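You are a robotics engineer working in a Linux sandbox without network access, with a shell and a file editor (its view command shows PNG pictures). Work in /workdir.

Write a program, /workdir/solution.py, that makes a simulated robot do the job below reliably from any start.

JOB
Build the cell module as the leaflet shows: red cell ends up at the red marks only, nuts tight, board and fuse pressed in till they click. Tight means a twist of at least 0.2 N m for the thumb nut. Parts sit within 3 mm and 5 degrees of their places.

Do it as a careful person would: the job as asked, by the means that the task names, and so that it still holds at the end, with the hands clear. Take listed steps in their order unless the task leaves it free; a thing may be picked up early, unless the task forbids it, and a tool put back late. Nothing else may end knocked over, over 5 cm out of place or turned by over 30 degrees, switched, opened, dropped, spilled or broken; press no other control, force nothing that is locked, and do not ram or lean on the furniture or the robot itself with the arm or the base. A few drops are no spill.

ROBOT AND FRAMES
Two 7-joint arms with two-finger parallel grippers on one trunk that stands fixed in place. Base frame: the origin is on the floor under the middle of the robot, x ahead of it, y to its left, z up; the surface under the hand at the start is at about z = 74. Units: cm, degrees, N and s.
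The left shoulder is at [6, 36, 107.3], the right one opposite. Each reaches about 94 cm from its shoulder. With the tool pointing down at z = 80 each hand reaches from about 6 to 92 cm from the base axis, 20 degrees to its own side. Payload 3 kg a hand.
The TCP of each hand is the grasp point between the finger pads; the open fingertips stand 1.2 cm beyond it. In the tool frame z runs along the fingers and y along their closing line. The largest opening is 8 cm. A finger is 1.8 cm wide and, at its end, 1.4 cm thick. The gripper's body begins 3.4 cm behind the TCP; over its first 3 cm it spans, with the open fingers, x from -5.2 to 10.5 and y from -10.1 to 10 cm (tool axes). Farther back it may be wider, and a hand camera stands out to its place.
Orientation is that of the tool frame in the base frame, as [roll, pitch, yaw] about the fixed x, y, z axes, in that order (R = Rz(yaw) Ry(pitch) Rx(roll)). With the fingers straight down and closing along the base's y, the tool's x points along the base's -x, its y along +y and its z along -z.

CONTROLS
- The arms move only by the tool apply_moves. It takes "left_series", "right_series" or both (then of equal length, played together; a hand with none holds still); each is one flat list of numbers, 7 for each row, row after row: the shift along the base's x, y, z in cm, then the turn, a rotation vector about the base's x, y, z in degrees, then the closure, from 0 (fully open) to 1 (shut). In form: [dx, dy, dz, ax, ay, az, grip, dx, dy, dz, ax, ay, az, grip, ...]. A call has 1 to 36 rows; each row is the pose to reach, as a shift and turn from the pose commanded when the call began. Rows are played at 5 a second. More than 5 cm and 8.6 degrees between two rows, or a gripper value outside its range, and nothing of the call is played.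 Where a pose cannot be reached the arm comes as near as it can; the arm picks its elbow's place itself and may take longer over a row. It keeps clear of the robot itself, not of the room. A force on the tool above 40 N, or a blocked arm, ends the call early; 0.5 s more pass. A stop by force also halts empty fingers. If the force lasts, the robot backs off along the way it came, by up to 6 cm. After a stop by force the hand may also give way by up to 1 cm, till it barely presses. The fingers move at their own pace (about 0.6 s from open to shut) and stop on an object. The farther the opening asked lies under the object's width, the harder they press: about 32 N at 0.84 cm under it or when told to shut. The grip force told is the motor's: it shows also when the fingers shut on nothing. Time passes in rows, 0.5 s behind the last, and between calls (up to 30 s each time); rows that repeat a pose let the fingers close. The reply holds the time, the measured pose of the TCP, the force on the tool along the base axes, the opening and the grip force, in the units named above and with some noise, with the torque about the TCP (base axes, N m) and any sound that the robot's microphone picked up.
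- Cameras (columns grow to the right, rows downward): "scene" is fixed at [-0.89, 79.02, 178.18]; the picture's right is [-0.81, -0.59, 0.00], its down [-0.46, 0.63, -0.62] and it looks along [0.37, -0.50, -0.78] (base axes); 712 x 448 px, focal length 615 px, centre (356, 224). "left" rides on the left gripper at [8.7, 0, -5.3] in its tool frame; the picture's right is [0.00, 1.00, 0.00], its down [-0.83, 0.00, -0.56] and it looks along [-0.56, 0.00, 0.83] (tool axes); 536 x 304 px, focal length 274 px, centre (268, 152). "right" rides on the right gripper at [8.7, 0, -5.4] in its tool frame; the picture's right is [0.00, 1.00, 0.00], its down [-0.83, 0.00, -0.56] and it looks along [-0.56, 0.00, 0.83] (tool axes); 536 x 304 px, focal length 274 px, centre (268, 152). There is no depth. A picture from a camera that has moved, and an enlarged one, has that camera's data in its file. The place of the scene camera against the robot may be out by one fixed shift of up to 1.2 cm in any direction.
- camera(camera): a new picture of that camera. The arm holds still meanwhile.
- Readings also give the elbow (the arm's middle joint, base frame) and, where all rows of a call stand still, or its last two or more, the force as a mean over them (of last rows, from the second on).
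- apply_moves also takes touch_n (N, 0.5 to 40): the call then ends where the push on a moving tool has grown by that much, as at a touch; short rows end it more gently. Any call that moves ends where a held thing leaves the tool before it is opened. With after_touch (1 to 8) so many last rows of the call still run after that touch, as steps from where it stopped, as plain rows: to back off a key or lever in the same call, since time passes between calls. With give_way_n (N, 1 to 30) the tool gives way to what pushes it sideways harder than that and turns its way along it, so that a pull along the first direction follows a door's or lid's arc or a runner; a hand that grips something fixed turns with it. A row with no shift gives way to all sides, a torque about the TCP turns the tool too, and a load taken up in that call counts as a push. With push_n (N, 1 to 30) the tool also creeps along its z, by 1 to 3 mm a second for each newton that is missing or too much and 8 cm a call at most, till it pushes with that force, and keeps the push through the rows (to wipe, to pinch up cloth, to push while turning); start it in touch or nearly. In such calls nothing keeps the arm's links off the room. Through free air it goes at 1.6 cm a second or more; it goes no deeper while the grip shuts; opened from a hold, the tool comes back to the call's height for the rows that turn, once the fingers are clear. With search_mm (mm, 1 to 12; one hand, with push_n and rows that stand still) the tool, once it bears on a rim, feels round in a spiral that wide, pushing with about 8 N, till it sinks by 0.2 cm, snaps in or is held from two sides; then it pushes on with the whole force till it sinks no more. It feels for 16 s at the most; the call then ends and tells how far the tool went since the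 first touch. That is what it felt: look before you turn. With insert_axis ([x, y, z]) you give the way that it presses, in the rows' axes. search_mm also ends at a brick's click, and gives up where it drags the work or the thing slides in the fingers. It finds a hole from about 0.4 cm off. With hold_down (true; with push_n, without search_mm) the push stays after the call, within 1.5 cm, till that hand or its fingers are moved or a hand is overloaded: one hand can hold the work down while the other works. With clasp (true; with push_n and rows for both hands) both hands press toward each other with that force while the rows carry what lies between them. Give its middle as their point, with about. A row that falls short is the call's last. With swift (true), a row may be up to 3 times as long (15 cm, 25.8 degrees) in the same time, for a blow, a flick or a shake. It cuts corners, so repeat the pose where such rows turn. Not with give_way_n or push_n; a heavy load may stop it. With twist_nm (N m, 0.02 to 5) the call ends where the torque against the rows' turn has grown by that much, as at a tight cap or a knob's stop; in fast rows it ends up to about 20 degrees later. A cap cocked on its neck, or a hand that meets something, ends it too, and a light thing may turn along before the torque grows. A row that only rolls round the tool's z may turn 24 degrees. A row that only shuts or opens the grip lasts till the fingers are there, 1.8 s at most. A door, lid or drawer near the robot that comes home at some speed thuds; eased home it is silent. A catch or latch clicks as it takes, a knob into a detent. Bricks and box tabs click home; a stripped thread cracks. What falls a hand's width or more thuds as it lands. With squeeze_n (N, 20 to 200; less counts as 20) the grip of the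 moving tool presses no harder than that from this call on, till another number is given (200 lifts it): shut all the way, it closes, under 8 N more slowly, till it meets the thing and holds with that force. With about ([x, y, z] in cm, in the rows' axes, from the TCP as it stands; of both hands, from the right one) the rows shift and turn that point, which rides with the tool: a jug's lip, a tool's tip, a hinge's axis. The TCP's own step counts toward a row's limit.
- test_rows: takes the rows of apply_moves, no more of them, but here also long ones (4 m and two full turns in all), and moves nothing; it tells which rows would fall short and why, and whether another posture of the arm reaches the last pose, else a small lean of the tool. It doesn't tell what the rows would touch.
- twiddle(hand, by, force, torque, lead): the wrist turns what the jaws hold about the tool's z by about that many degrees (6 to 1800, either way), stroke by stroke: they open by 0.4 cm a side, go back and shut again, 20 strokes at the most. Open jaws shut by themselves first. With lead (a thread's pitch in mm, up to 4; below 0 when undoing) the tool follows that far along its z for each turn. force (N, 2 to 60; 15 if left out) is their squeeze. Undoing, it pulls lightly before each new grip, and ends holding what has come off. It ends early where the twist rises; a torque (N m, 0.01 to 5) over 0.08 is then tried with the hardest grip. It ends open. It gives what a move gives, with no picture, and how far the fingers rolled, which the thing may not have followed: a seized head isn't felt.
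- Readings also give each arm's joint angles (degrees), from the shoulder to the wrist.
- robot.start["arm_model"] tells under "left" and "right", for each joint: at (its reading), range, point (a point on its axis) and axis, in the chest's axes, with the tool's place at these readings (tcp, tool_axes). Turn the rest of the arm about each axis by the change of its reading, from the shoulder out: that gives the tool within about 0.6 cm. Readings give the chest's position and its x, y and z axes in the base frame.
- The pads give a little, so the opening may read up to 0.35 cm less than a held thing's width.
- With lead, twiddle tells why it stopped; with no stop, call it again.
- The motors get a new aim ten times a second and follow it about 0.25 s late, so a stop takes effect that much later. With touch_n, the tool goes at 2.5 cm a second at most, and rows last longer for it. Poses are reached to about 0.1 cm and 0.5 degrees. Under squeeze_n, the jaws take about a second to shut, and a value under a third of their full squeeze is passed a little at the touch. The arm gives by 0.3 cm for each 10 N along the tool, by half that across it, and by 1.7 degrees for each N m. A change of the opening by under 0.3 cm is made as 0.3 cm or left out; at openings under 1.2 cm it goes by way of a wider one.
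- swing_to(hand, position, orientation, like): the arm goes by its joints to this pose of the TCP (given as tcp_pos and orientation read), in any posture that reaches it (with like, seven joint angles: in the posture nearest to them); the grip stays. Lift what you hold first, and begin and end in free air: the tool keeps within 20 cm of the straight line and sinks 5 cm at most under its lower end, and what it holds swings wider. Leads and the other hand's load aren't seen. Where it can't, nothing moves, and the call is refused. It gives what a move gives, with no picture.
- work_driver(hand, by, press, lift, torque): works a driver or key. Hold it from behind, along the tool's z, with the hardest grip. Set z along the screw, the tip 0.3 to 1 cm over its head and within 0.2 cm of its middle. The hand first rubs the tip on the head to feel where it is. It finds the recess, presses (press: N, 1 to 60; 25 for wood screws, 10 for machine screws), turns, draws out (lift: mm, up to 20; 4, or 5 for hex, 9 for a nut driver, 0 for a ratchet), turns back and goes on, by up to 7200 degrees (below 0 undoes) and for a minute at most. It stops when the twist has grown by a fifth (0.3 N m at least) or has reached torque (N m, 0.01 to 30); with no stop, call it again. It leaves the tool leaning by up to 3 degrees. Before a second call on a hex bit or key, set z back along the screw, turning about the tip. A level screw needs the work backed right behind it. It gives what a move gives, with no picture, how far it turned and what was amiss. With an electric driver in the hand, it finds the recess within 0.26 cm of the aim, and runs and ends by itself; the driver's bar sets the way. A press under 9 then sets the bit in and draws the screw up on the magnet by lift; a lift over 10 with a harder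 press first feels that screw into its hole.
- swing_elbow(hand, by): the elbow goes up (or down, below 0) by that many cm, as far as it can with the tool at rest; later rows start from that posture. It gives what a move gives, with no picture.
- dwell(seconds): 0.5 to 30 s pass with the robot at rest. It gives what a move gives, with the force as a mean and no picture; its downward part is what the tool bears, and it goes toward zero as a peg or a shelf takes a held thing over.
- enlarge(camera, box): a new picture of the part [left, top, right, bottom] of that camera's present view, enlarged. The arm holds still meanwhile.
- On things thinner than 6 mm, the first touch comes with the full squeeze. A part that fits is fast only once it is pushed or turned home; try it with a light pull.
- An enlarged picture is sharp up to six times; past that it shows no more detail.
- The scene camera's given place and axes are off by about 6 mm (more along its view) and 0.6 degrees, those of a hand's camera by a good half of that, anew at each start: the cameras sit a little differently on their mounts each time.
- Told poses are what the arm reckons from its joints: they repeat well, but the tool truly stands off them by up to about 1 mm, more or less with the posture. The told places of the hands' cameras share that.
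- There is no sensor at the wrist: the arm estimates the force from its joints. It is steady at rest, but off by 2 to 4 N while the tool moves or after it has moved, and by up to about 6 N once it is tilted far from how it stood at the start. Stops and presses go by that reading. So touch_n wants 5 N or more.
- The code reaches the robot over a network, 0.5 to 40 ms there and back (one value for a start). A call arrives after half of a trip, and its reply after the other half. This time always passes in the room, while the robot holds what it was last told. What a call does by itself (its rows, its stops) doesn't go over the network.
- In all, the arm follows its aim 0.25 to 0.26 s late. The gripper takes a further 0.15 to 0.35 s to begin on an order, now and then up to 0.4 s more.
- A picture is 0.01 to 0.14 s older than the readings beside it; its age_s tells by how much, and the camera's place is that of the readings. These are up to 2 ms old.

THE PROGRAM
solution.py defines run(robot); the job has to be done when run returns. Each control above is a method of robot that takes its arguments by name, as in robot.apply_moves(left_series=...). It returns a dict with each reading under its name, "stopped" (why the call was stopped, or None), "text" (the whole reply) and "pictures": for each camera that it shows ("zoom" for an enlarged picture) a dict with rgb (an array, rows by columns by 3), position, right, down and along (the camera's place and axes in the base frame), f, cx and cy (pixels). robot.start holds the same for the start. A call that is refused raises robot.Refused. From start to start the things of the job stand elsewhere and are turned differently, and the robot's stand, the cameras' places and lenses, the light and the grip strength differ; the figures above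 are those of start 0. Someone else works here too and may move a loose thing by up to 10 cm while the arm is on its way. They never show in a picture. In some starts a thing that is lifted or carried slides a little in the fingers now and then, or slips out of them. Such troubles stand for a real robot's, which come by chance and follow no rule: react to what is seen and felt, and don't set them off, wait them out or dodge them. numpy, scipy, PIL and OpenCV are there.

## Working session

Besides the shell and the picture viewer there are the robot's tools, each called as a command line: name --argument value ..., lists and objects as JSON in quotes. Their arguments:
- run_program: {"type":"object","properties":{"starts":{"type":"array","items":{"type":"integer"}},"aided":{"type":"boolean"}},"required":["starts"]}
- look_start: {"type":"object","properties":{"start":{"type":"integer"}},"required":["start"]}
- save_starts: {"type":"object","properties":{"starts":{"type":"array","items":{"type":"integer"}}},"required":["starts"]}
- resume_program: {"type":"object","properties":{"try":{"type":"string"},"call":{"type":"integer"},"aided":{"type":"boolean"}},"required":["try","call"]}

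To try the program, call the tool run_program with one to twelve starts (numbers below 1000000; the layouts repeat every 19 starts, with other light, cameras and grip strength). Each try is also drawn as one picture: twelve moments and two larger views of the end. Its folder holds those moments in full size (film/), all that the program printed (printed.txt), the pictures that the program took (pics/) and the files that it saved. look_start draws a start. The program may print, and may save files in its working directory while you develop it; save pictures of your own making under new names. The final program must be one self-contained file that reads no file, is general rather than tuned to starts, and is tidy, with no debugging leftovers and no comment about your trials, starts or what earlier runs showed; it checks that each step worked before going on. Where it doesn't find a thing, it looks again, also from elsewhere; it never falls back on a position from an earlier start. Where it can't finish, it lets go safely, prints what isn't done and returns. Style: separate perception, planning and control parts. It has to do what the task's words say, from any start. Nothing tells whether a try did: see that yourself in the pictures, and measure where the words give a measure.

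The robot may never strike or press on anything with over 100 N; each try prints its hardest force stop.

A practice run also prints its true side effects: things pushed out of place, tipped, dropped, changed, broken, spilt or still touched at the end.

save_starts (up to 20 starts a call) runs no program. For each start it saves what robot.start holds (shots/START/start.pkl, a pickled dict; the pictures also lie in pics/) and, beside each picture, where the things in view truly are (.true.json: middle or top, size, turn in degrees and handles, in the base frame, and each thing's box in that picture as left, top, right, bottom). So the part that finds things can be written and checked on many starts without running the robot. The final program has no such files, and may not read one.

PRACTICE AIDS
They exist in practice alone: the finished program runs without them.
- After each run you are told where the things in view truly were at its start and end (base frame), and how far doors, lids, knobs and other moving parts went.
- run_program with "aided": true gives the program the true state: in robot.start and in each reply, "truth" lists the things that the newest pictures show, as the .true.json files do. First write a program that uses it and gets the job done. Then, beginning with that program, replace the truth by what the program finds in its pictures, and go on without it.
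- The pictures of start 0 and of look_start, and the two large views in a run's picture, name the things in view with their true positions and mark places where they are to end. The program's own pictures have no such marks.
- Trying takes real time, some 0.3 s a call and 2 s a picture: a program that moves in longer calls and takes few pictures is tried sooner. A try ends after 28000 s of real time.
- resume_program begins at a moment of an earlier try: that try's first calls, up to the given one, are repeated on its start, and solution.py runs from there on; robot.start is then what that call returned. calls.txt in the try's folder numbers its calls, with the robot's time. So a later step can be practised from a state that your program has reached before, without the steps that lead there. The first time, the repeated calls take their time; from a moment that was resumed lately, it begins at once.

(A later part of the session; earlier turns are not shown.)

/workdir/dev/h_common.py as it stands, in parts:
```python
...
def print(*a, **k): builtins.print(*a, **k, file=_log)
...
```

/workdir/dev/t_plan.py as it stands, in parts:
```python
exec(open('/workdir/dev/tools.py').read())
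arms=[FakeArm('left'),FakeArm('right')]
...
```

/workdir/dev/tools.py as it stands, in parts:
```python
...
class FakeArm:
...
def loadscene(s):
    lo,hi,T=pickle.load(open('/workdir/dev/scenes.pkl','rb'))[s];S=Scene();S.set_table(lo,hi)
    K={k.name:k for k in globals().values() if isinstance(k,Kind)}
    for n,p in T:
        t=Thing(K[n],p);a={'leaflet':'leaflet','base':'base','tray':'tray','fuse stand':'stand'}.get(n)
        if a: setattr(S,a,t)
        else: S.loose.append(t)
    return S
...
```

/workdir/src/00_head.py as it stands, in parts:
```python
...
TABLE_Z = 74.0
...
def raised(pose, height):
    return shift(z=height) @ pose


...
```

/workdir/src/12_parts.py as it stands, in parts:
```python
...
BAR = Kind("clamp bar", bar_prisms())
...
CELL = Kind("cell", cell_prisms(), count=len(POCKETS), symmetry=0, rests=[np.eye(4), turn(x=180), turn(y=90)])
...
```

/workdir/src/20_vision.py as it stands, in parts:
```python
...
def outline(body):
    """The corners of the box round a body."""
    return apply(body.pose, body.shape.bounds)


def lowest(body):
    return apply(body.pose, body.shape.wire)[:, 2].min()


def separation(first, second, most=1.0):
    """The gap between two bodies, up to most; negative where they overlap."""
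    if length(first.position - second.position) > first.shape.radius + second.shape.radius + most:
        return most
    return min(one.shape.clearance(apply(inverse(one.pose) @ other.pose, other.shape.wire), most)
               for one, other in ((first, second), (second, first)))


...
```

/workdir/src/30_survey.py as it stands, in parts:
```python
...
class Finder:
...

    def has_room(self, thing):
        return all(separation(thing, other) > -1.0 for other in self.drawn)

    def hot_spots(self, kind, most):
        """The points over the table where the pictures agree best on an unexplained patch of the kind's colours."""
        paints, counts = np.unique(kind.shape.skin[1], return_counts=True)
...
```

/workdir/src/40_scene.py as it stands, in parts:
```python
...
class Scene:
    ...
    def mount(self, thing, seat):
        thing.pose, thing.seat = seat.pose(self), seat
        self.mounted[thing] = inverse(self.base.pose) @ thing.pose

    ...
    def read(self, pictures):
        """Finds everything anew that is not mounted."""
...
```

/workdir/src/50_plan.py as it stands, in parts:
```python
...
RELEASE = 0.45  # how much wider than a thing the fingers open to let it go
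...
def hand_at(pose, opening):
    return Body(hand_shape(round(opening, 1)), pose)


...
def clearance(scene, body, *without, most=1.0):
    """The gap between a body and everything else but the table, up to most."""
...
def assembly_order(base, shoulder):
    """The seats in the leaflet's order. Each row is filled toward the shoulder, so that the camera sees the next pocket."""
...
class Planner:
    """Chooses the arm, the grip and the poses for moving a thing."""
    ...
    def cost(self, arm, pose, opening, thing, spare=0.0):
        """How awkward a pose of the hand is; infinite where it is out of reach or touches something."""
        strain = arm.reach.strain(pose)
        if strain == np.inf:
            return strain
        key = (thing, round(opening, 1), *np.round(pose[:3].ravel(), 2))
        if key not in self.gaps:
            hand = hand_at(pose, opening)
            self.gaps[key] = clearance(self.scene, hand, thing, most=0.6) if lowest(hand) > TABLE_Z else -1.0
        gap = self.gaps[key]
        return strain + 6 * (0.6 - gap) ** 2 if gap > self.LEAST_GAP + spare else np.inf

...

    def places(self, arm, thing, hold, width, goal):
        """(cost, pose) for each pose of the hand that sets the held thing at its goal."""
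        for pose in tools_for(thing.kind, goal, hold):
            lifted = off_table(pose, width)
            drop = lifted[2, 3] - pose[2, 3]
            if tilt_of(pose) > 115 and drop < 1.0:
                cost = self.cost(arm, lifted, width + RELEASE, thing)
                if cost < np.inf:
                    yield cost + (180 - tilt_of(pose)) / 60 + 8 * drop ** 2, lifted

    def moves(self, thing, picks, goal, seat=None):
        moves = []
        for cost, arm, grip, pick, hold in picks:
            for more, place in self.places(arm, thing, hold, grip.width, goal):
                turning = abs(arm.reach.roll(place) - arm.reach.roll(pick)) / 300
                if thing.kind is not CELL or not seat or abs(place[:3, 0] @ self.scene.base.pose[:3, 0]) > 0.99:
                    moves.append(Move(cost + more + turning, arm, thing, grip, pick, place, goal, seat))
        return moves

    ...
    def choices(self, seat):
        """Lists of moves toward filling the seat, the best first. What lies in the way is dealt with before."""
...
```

View /workdir/v/a.png

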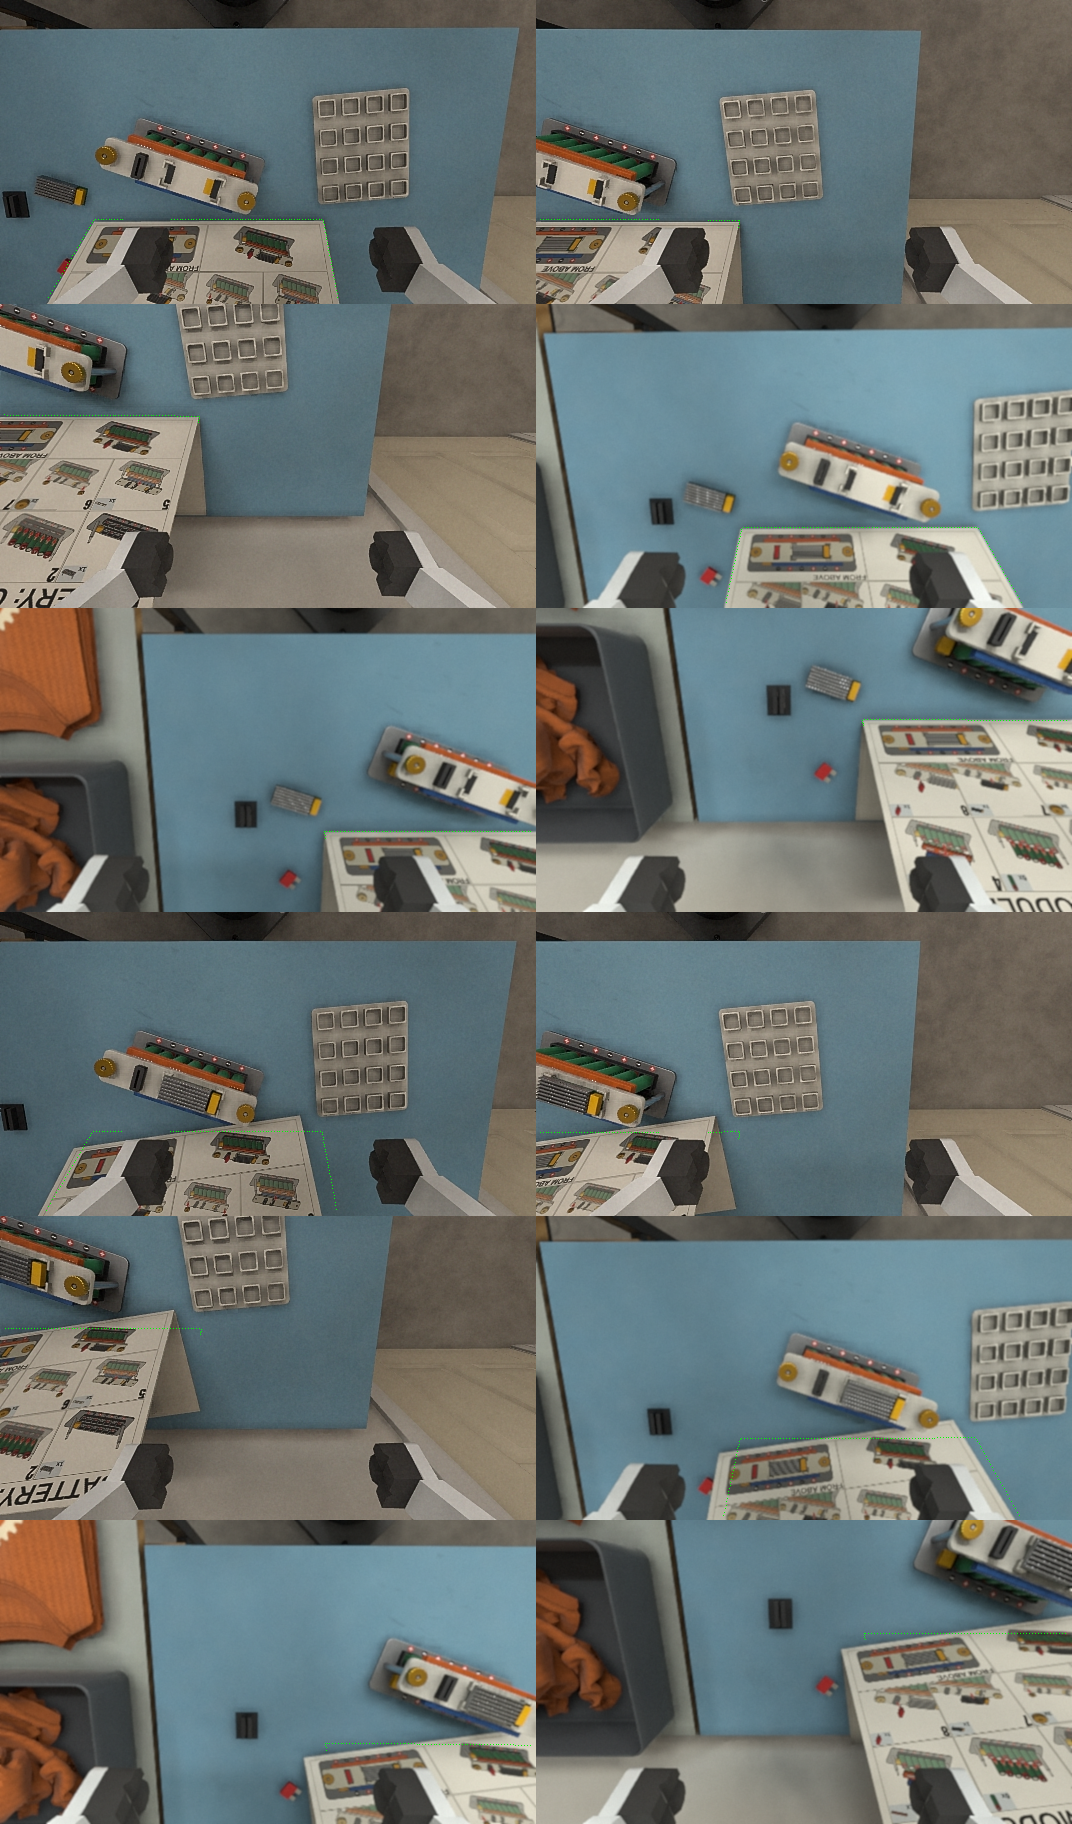

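```bash
cd /workdir && python3 - <<'E'
import sys;sys.path.insert(0,'/workdir/dev');from ed import *
sub('30','''    def has_room(self, thing):
        return all(separation(thing, other) > -1.0 for other in self.drawn)
''','''    def has_room(self, thing):
        """Whether a thing would stand on the table there, and not in another thing."""
        middle = outline(thing).mean(0)[:2]
        return ((middle > self.low - 1) & (middle < self.high + 1)).all() and all(separation(thing, other) > -1.0 for other in self.drawn)
''')
sub('50','''        """How awkward a pose of the hand is; infinite where it is out of reach or touches something."""''','''        """How awkward a pose of the hand is; infinite where it is out of reach, or the hand touches something on its way down."""''')
sub('50','''            self.gaps[key] = clearance(self.scene, hand, thing, most=0.6) if lowest(hand) > TABLE_Z else -1.0
''','''            gap = clearance(self.scene, hand, thing, most=0.6) if lowest(hand) > TABLE_Z else -1.0
            passing = (clearance(self.scene, hand_at(raised(pose, height), opening), thing, most=0.1) for height in (1.5, 3.0, 4.5, 6.5))
            self.gaps[key] = gap if gap > 0 and all(other > self.LEAST_GAP for other in passing) else -1.0
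''')
sub('50','''    def places(self, arm, thing, hold, width, goal):''','''    def places(self, arm, thing, hold, width, goal, spare):''')
sub('50','cost = self.cost(arm, lifted, width + RELEASE, thing)','cost = self.cost(arm, lifted, width + RELEASE, thing, spare)')
sub('50','self.places(arm, thing, hold, grip.width, goal):','self.places(arm, thing, hold, grip.width, goal, spare=0.0 if seat else 0.5):')
E
grep -n -A3 "^def outline" src/*.py; sed -n 1,30p dev/t_plan.py
```

```text
src/20_vision.py:38:def outline(body):
src/20_vision.py-39-    """The corners of the box round a body."""
src/20_vision.py-40-    return apply(body.pose, body.shape.bounds)
src/20_vision.py-41-
exec(open('/workdir/dev/tools.py').read())
arms=[FakeArm('left'),FakeArm('right')]
for s in map(int,sys.argv[1:]):
    S=loadscene(s);txt=[];T0=time.time()
    for seat in assembly_order(S.base,arms[0].reach.shoulder):
        w=[]
        for k in range(5):
            t0=time.time();ms=next(Planner(S,arms).choices(seat),None)
            if not ms: w.append('NONE %.0fs'%(time.time()-t0));break
            m=ms[0];g=m.grip;m.thing.pose=m.goal
            if m.seat is seat:
                S.loose.remove(m.thing);S.mount(m.thing)
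                w.append(m.arm.side[0].upper()+('%.0f'%m.cost if m.cost>2.5 else ''));break
            w.append('%s(%s s%d l%d a%d r%d c%.1f %.0fs)'%(m.arm.side[0],'st' if m.seat else '%.0f,%.0f'%tuple(m.goal[:2,3]),g.spin,g.lean,g.askew,g.roll,m.cost,time.time()-t0))
        txt.append(('' if seat.kind is CELL else seat.kind.name[:4]+':')+''.join(w))
        if w[-1][0]=='N' and seat.kind is BAR: break
    print(s,'%.0fs'%(time.time()-T0),' '.join(txt),flush=True)
```

```bash
cd /workdir && cat > dev/t_plan.py <<'E'
exec(open('/workdir/dev/tools.py').read())
arms=[FakeArm('left'),FakeArm('right')]
for s in map(int,sys.argv[1:]):
    S=loadscene(s);txt=[];T0=time.time()
    for seat in assembly_order(S.base,arms[0].reach.shoulder):
        w=[]
        for k in range(5):
            t0=time.time();ms=next((m for m in Planner(S,arms,[]).choices(seat) if m),None)
            if not ms: w.append('NONE %.0fs'%(time.time()-t0));break
            m=min(ms,key=lambda m:m.cost)
            if not isinstance(m,Move) or isinstance(m.goal,Pick): w.append('NONE '+type(m).__name__);break
            g=m.grip;m.thing.pose=m.goal
            if m.seat is seat:
                S.loose.remove(m.thing);S.mount(m.thing,seat)
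                w.append(m.arm.side[0].upper()+('%.0f'%m.cost if m.cost>2.5 else ''));break
            w.append('%s(%s l%d a%d c%.1f)'%(m.arm.side[0],'st' if m.seat else '%.0f,%.0f'%tuple(m.goal[:2,3]),g.lean,g.askew,m.cost))
        txt.append(('' if seat.kind is CELL else ' '+seat.kind.name[:4]+':')+''.join(w))
        if w[-1][0]=='N' and seat.kind is BAR: break
    print(s,'%.0fs'%(time.time()-T0),''.join(txt),flush=True)
E
(python3 dev/t_plan.py 0 2 4 6 8 10 12 14 16 18 > v/p0.txt 2>&1 & python3 dev/t_plan.py 1 3 5 7 9 11 13 15 17 > v/p1.txt 2>&1; wait); cat v/p0.txt v/p1.txt | sort -n
```

```text
Still running in the background as job /tmp/bash_jobs.1000/d0e76613a2d2 (pid 17176).
```

```bash
cd /workdir && cat v/p0.txt v/p1.txt | sort -n
```

```text
0 187s LLLLLLLLLLR10Ll(39,43 l0 a0 c6.6)l(53,-21 l48 a0 c3.9)R shor:R3 long:R clam:R nut:R nut:L boar:R fuse:r(47,-25 l0 a0 c2.6)R
1 53s LLLLLLLLLLLl(48,-17 l-20 a0 c2.3)RL shor:R long:r(46,-27 l0 a0 c3.4)R3 clam:R nut:L nut:L boar:r(58,-21 l-16 a0 c2.9)R fuse:r(50,-21 l0 a0 c5.1)L4
2 224s LLLLLLLLLLl(47,-25 l-20 a0 c3.2)RLl(57,33 l-11 a0 c6.2)l(47,-25 l-30 a0 c3.3)R shor:R long:r(41,-27 l16 a0 c4.7)R clam:R nut:L nut:R boar:r(51,-29 l0 a0 c2.4)R fuse:NONE 173s
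3 62s RLLLLLLLLR3Ll(52,28 l0 a0 c4.7)l(42,-10 l-30 a0 c2.5)RL shor:r(36,-50 l38 a0 c7.9)R3 long:r(44,28 l16 a0 c5.7)L3 clam:R nut:R nut:R boar:R fuse:r(44,-40 l0 a0 c3.0)r(st l50 a0 c2.4)R
4 31s LLLLLLLLLLLLL shor:R long:R clam:R nut:L nut:R boar:r(59,-23 l0 a0 c3.6)R fuse:r(59,-23 l0 a0 c2.6)R
5 53s LLLLLLLLLLLLL shor:R long:r(53,-33 l0 a0 c3.0)R clam:r(53,-31 l11 a37 c5.7)R nut:L nut:R boar:R fuse:r(59,-21 l-5 a0 c3.0)R
6 38s LLLLLLLLLLLLL shor:R long:R3 clam:R nut:L nut:L boar:R fuse:r(59,-23 l5 a0 c6.6)R4
7 47s LLLLLLLLLLLLr(53,11 l49 a-19 c10.2)l(59,15 l48 a0 c3.0)L shor:R long:R clam:R nut:L nut:R boar:r(65,-23 l-5 a0 c2.5)R fuse:R3
8 32s RLLLLLLLLLLl(50,-3 l-20 a0 c2.2)RL shor:R long:R clam:R nut:R nut:L boar:r(52,-35 l0 a0 c2.4)R fuse:r(52,-31 l0 a0 c3.7)r(st l50 a0 c2.3)R
9 20s RRLLLLLRLLLLL shor:R long:R3 clam:R nut:R nut:R boar:r(50,-29 l0 a0 c2.6)R fuse:r(56,-37 l0 a0 c3.2)R
10 56s LLLLLLLLLLLLL shor:R long:r(41,-19 l25 a0 c5.0)R clam:R nut:L nut:R boar:r(53,-21 l0 a0 c2.5)R fuse:R
11 81s LLLLLLLLLLLLl(58,33 l0 a0 c5.7)l(50,-9 l-30 a0 c3.6)R shor:R long:L5 clam:r(52,-33 l0 a0 c2.7)R nut:L nut:R boar:R fuse:r(56,-35 l0 a0 c1.9)R
12 54s r(57,-42 l5 a21 c5.4)RRLRLLLRR3RL3Lr(67,-38 l48 a0 c3.1)R shor:R long:R clam:r(55,-48 l0 a-25 c4.1)R nut:R nut:R boar:r(57,-34 l0 a37 c5.5)R fuse:NONE 0s
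13 44s LLLLLLLLLLLLL shor:R long:R clam:R nut:L nut:L boar:r(56,-19 l-11 a-16 c4.3)R fuse:R6
14 26s LLLLLLLLLLLLL3 shor:R long:r(39,-34 l38 a-4 c7.9)R4 clam:R nut:R nut:L boar:r(49,-26 l0 a0 c2.5)R fuse:R11
15 76s LLLLLLLLLLLLl(51,36 l-5 a0 c4.8)l(59,36 l48 a0 c3.2)L shor:R long:r(41,-38 l16 a0 c4.7)R clam:R nut:L nut:R boar:R fuse:r(49,-28 l0 a0 c4.3)R
16 31s RRRRRLLRR3RR7L3L3 shor:R long:R clam:R nut:R nut:R boar:R fuse:r(65,-38 l-22 a0 c6.2)R
17 170s LLLLLLLLLLL3Ll(43,-7 l-5 a-8 c5.9)r(45,-35 l48 a0 c2.7)R shor:R long:L6 clam:R nut:L nut:L boar:R3 fuse:r(st l-32 a0 c1.9)R
18 37s r(51,-19 l0 a0 c2.8)L3LLLLLLL3r(55,-23 l48 a0 c8.8)RLNONE MoveLNONE Move shor:R long:R3 clam:R nut:L nut:R boar:r(59,-31 l0 a0 c2.9)R fuse:R7
```

```bash
cd /workdir; cat dev/t_plan.py; wc -l src/*.py; diff -r src_bak_079 src | head -400
```

```text
exec(open('/workdir/dev/tools.py').read())
arms=[FakeArm('left'),FakeArm('right')]
for s in map(int,sys.argv[1:]):
    S=loadscene(s);txt=[];T0=time.time()
    for seat in assembly_order(S.base,arms[0].reach.shoulder):
        w=[]
        for k in range(5):
            t0=time.time();ms=next((m for m in Planner(S,arms,[]).choices(seat) if m),None)
            if not ms: w.append('NONE %.0fs'%(time.time()-t0));break
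            m=min(ms,key=lambda m:m.cost)
            if not isinstance(m,Move) or isinstance(m.goal,Pick): w.append('NONE '+type(m).__name__);break
            g=m.grip;m.thing.pose=m.goal
            if m.seat is seat:
                S.loose.remove(m.thing);S.mount(m.thing,seat)
                w.append(m.arm.side[0].upper()+('%.0f'%m.cost if m.cost>2.5 else ''));break
            w.append('%s(%s l%d a%d c%.1f)'%(m.arm.side[0],'st' if m.seat else '%.0f,%.0f'%tuple(m.goal[:2,3]),g.lean,g.askew,m.cost))
        txt.append(('' if seat.kind is CELL else ' '+seat.kind.name[:4]+':')+''.join(w))
        if w[-1][0]=='N' and seat.kind is BAR: break
    print(s,'%.0fs'%(time.time()-T0),''.join(txt),flush=True)
    98 src/00_head.py
   134 src/10_shapes.py
   164 src/12_parts.py
   263 src/20_vision.py
   296 src/30_survey.py
   188 src/40_scene.py
   670 src/50_plan.py
   235 src/60_arm.py
   520 src/70_job.py
  2568 total
diff -r src_bak_079/30_survey.py src/30_survey.py
202c202,204
<         return all(separation(thing, other) > -1.0 for other in self.drawn)
---
>         """Whether a thing would stand on the table there, and not in another thing."""
>         middle = outline(thing).mean(0)[:2]
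>         return ((middle > self.low - 1) & (middle < self.high + 1)).all() and all(separation(thing, other) > -1.0 for other in self.drawn)
diff -r src_bak_079/40_scene.py src/40_scene.py
2a3
> ALL_CELLS = Shape([box(-8.6, 8.6, -3.1, 3.1, CELL_FOOT, CELL_FOOT + CELL_LENGTH, "unknown")])
11a13,14
>         self.shunned = []  # spots of the table on which a thing could not be put down
>         self.cramped = []  # places of things beside which the fingers met something
98,99c101,102
<     def read(self, pictures, held=()):
<         """Finds everything anew that is neither mounted nor held."""
---
>     def read(self, pictures):
>         """Finds everything anew that is not mounted."""
102c105
<         before, self.loose = self.loose, []
---
>         before, self.loose, self.shunned = self.loose, [], []
106c109
<             found = finder.find(kind, self.missing(kind, held), self.floor, guesses) if self.missing(kind, held) else []
---
>             found = finder.find(kind, self.missing(kind), self.floor, guesses) if self.missing(kind) else []
116c119
<             for _ in range(self.missing(kind, held)):
---
>             for _ in range(self.missing(kind)):
122,123c125,126
<     def missing(self, kind, held):
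<         return kind.count - sum(thing.kind is kind for thing in [*self.mounted, *self.loose, *held])
---
>     def missing(self, kind):
>         return kind.count - sum(thing.kind is kind for thing in [*self.mounted, *self.loose])
173,174c176,177
<     def strange_area(self, picture):
<         """The largest patch of table, in square cm, that shows something where the scene has nothing."""
---
>     def strange_area(self, picture, middle, radius):
>         """The largest patch of table round a point, in square cm, that shows something where the scene has nothing."""
181c184
<         bare = cv2.erode(np.uint8(bare), np.ones((7, 7), np.uint8))
---
>         bare = cv2.erode(np.uint8(bare), np.ones((7, 7), np.uint8)) * (np.linalg.norm(spots - middle[:2], axis=-1) < radius)
diff -r src_bak_079/50_plan.py src/50_plan.py
405,406c405,406
<     def cost(self, arm, pose, opening, thing):
<         """How awkward a pose of the hand is; infinite where it is out of reach or touches something."""
---
>     def cost(self, arm, pose, opening, thing, spare=0.0):
>         """How awkward a pose of the hand is; infinite where it is out of reach, or the hand touches something on its way down."""
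413c413,415
<             self.gaps[key] = clearance(self.scene, hand, thing, most=0.6) if lowest(hand) > TABLE_Z else -1.0
---
>             gap = clearance(self.scene, hand, thing, most=0.6) if lowest(hand) > TABLE_Z else -1.0
>             passing = (clearance(self.scene, hand_at(raised(pose, height), opening), thing, most=0.1) for height in (1.5, 3.0, 4.5, 6.5))
>             self.gaps[key] = gap if gap > 0 and all(other > self.LEAST_GAP for other in passing) else -1.0
415c417
<         return strain + 6 * (0.6 - gap) ** 2 if gap > self.LEAST_GAP else np.inf
---
>         return strain + 6 * (0.6 - gap) ** 2 if gap > self.LEAST_GAP + spare else np.inf
424a427
>         spare = 0.08 * min(3, sum(length(thing.position - place) < 1.0 for place in self.scene.cramped))
432c435
<                 cost = grip.cost + self.cost(arm, pose, grip.opening(), thing) + 0.5 * arm.parked
---
>                 cost = grip.cost + self.cost(arm, pose, grip.opening(), thing, spare) + 0.5 * arm.parked
440c443
<     def places(self, arm, thing, hold, width, goal):
---
>     def places(self, arm, thing, hold, width, goal, spare):
446c449
<                 cost = self.cost(arm, lifted, width + RELEASE, thing)
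---
>                 cost = self.cost(arm, lifted, width + RELEASE, thing, spare)
453c456
<             for more, place in self.places(arm, thing, hold, grip.width, goal):
---
>             for more, place in self.places(arm, thing, hold, grip.width, goal, spare=0.0 if seat else 0.5):
470c473,474
<             if gaps[index] > room and spot[0] < scene.leaflet.position[0] - room and all(length(spot - other) > 5 for other in chosen):
---
>             apart = all(length(spot - other) > 5 for other in chosen) and all(length(spot - other) > 12 for other in scene.shunned)
>             if apart and gaps[index] > room and spot[0] < scene.leaflet.position[0] - room:
562a567,572
>     def lone_picks(self, thing, *bodies):
>         """The ways to take the thing if the other loose things were gone, and those bodies were there."""
>         bare = copy.copy(self.scene)
>         bare.loose, bare.room = [thing], [*self.scene.room, *bodies]
>         return Planner(bare, self.arms, []).picks(thing, shifting_grips(thing))
> 
565,567c575
<         bare = copy.copy(self.scene)
<         bare.loose = [thing]
<         hands = [hand_at(pick.pose, pick.grip.opening()) for pick in Planner(bare, self.arms, []).picks(thing, shifting_grips(thing))]
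---
>         hands = [hand_at(pick.pose, pick.grip.opening()) for pick in self.lone_picks(thing)]
570a579,583
>     def hemmed_in(self):
>         """The loose things that no hand could get at once the base is full of cells."""
>         cells = Body(ALL_CELLS, self.scene.base.pose)
>         return [thing for thing in self.scene.loose if separation(thing, cells, 5.0) < 5.0 and not self.lone_picks(thing, cells)]
> 
621,623c634,636
<         for way in self.exits(thing):
<             ways += [way] if all(unit(way) @ unit(other) < 0.95 for other in ways) else []
<         for way, (fingers, side) in itertools.product(ways[:5], ((0.0, 0), (8.0, 1), (8.0, -1))):
---
>         for likeness, way in itertools.product((0.95, 0.995), self.exits(thing)):
>             ways += [way] if all(unit(way) @ unit(other) < likeness for other in ways) else []
>         for way, (fingers, side) in itertools.product(ways[:7], ((0.0, 0), (8.0, 1), (8.0, -1))):
641c654,657
<     def choices(self, seat, start_over=False):
---
>     def held(self):
>         return [Pick(0.0, arm, arm.grip, arm.pose, arm.hold) for arm in self.arms if arm.load]
> 
>     def choices(self, seat):
643c659
<         goal, blocking = seat.pose(self.scene), self.scene.in_the_way()
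---
>         goal, blocking, held = seat.pose(self.scene), self.scene.in_the_way(), self.held()
646d661
<         held = [Pick(0.0, arm, arm.grip, arm.pose, arm.hold) for arm in self.arms if arm.load]
649,656c664,670
<             going_on = load.kind is seat.kind and not (start_over or blocking or load.astray and load.kind.symmetry == 360)
<             lists = [self.ways([load] if going_on else [], seat, held), self.clearing([load], held)]
<         else:
<             direct = [thing for thing in things if blocking == [thing] and not is_reversed(thing, seat)]
<             lists = [(self.first_moves(thing, seat, ()) for thing in direct), self.clearing(blocking),
<                      (self.handing(thing, seat) for thing in things if thing in blocking),
<                      self.freeing(blocking), self.ways(things, seat)]
<         return (sorted(moves, key=lambda move: move.cost) for moves in itertools.chain(*lists) if moves)
---
>             going_on = load.kind is seat.kind and not (blocking or load.astray and load.kind.symmetry == 360)
>             return itertools.chain(self.ways([load] if going_on else [], seat, held), self.clearing([load], held))
>         direct = [thing for thing in things if blocking == [thing] and not is_reversed(thing, seat)]
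>         return itertools.chain((self.first_moves(thing, seat, ()) for thing in direct), self.clearing(blocking),
>                                (self.handing(thing, seat) for thing in things if thing in blocking),
>                                self.freeing(blocking), self.clearing(self.hemmed_in() if seat.kind is CELL else []),
>                                self.ways(things, seat))
diff -r src_bak_079/60_arm.py src/60_arm.py
126c126,127
<         return abs(self.joints[2]) > (90 if self.load else 60) or abs(self.joints[4]) > 75
---
>         most = (90, 130) if self.load else (60, 75)
>         return abs(self.joints[2]) > most[0] or abs(self.joints[4]) > most[1]
diff -r src_bak_079/70_job.py src/70_job.py
47,49c47,49
<     def check_surroundings(self, arm):
<         """Makes sure that nothing stands under the hand that has come there since the table was last searched."""
<         strange = 0.0 if self.just_surveyed else self.scene.strange_area(arm.look())
---
>     def check_surroundings(self, arm, middle, radius):
>         """Makes sure that nothing has come near a point since the table was last searched."""
>         strange = 0.0 if self.just_surveyed else self.scene.strange_area(arm.look(), middle, radius)
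100c100
<         self.scene.read(self.overview(nudge), [arm.load for arm in self.arms if arm.load])
---
>         self.scene.read(self.overview(nudge))
114c114
<         self.check_surroundings(arm)
---
>         self.check_surroundings(arm, thing.position, 40.0)
191,193c191,194
<     def first_feasible(self, seat, start_over):
<         """The best move toward the seat that its arm can follow, with the route to its start."""
<         for moves in self.planner().choices(seat, start_over):
---
>     def first_feasible(self, choices):
>         """The best move that its arm can follow, from the first list that has one; or None."""
>         for moves in choices:
>             moves = sorted(moves, key=lambda move: move.cost)
199,202c200
<         for arm in self.arms:
<             if arm.load and start_over:
<                 self.lay_down(arm)
<         raise Lost(f"a way to take the {seat.kind.name}")
---
>         return None
230a229
>             self.scene.cramped.append(thing.position)
259a259,260
>         thing = arm.load
>         self.scene.shunned.append(goal[:2, 3])
263c264
<             self.check_surroundings(arm)
---
>             self.check_surroundings(arm, goal[:3, 3], length(thing.shape.high[:2]) + 8.0)
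267d267
<         thing = arm.load
270a271,286
>         self.scene.shunned.pop()
> 
>     def lower_as_it_is(self, arm):
>         """Lowers the load, however it is turned, onto the first free spot of the table that the hand can get over."""
>         over = above(arm.pose, arm.opening, arm.carried())
>         spots = self.planner().free_spots(arm.load, 4.0, 20)
>         if not any(self.visits(arm, [shift(*(spot - arm.load.position[:2])) @ over for spot in spots])):
>             raise Lost(f"a free spot for the {arm.load.kind.name}")
>         arm.creep(raised(arm.pose, TABLE_Z - lowest(arm.load)), 0.3)
>         self.let_go(arm)
> 
>     def set_aside(self, arm):
>         """Gets rid of a load gently."""
>         planner = self.planner()
>         move = self.first_feasible(planner.clearing([arm.load], planner.held()))
>         return self.deliver(move) if move else self.lower_as_it_is(arm)
363c379
<     def advance(self, seat, start_over):
---
>     def advance(self, seat):
365c381,383
<         move = self.first_feasible(seat, start_over)
---
>         move = self.first_feasible(self.planner().choices(seat))
>         if not move:
>             raise Lost(f"a way to take the {seat.kind.name}")
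432c450
<         """Lifts the hands clear, lets things come to rest and looks at the whole table anew."""
---
>         """Lifts the hands clear and empties them, lets things come to rest and looks at the whole table anew."""
436c454
<             if setbacks % 3 == 0:
---
>             if setbacks % (5 if arm.load else 3) == 0:
437a456,457
>             if arm.load:
>                 self.set_aside(arm)
463c483
<                     self.advance(before[0], start_over=setbacks > 1)
---
>                     self.advance(before[0])
479,487d498
<     def lay_down(self, arm):
<         """Gets rid of a load gently, on the first free spot of the table that the hand can get over."""
<         over = above(arm.pose, arm.opening, arm.carried())
<         spots = self.planner().free_spots(arm.load, 4.0, 20)
<         if not any(self.visits(arm, [shift(*(spot - arm.load.position[:2])) @ over for spot in spots])):
<             raise Lost(f"a free spot for the {arm.load.kind.name}")
<         arm.creep(raised(arm.pose, TABLE_Z - lowest(arm.load)), 0.3)
<         self.let_go(arm)
< 
490c501,502
<         for step, arm in itertools.product((self.lay_down, Arm.withdraw, Arm.park), self.arms):
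---
>         emptying = (self.set_aside, self.lower_as_it_is)
>         for step, arm in itertools.product((Arm.withdraw, *emptying, Arm.park), self.arms):
492c504
<                 if arm.load or step != self.lay_down:
---
>                 if arm.load or step not in emptying:
494,495c506,507
<             except Lost as lost:
<                 print(f"Could not find {lost}.")
---
>             except Exception as error:  # the other steps have to be tried all the same
>                 print(f"While clearing up: {error!r}")
```

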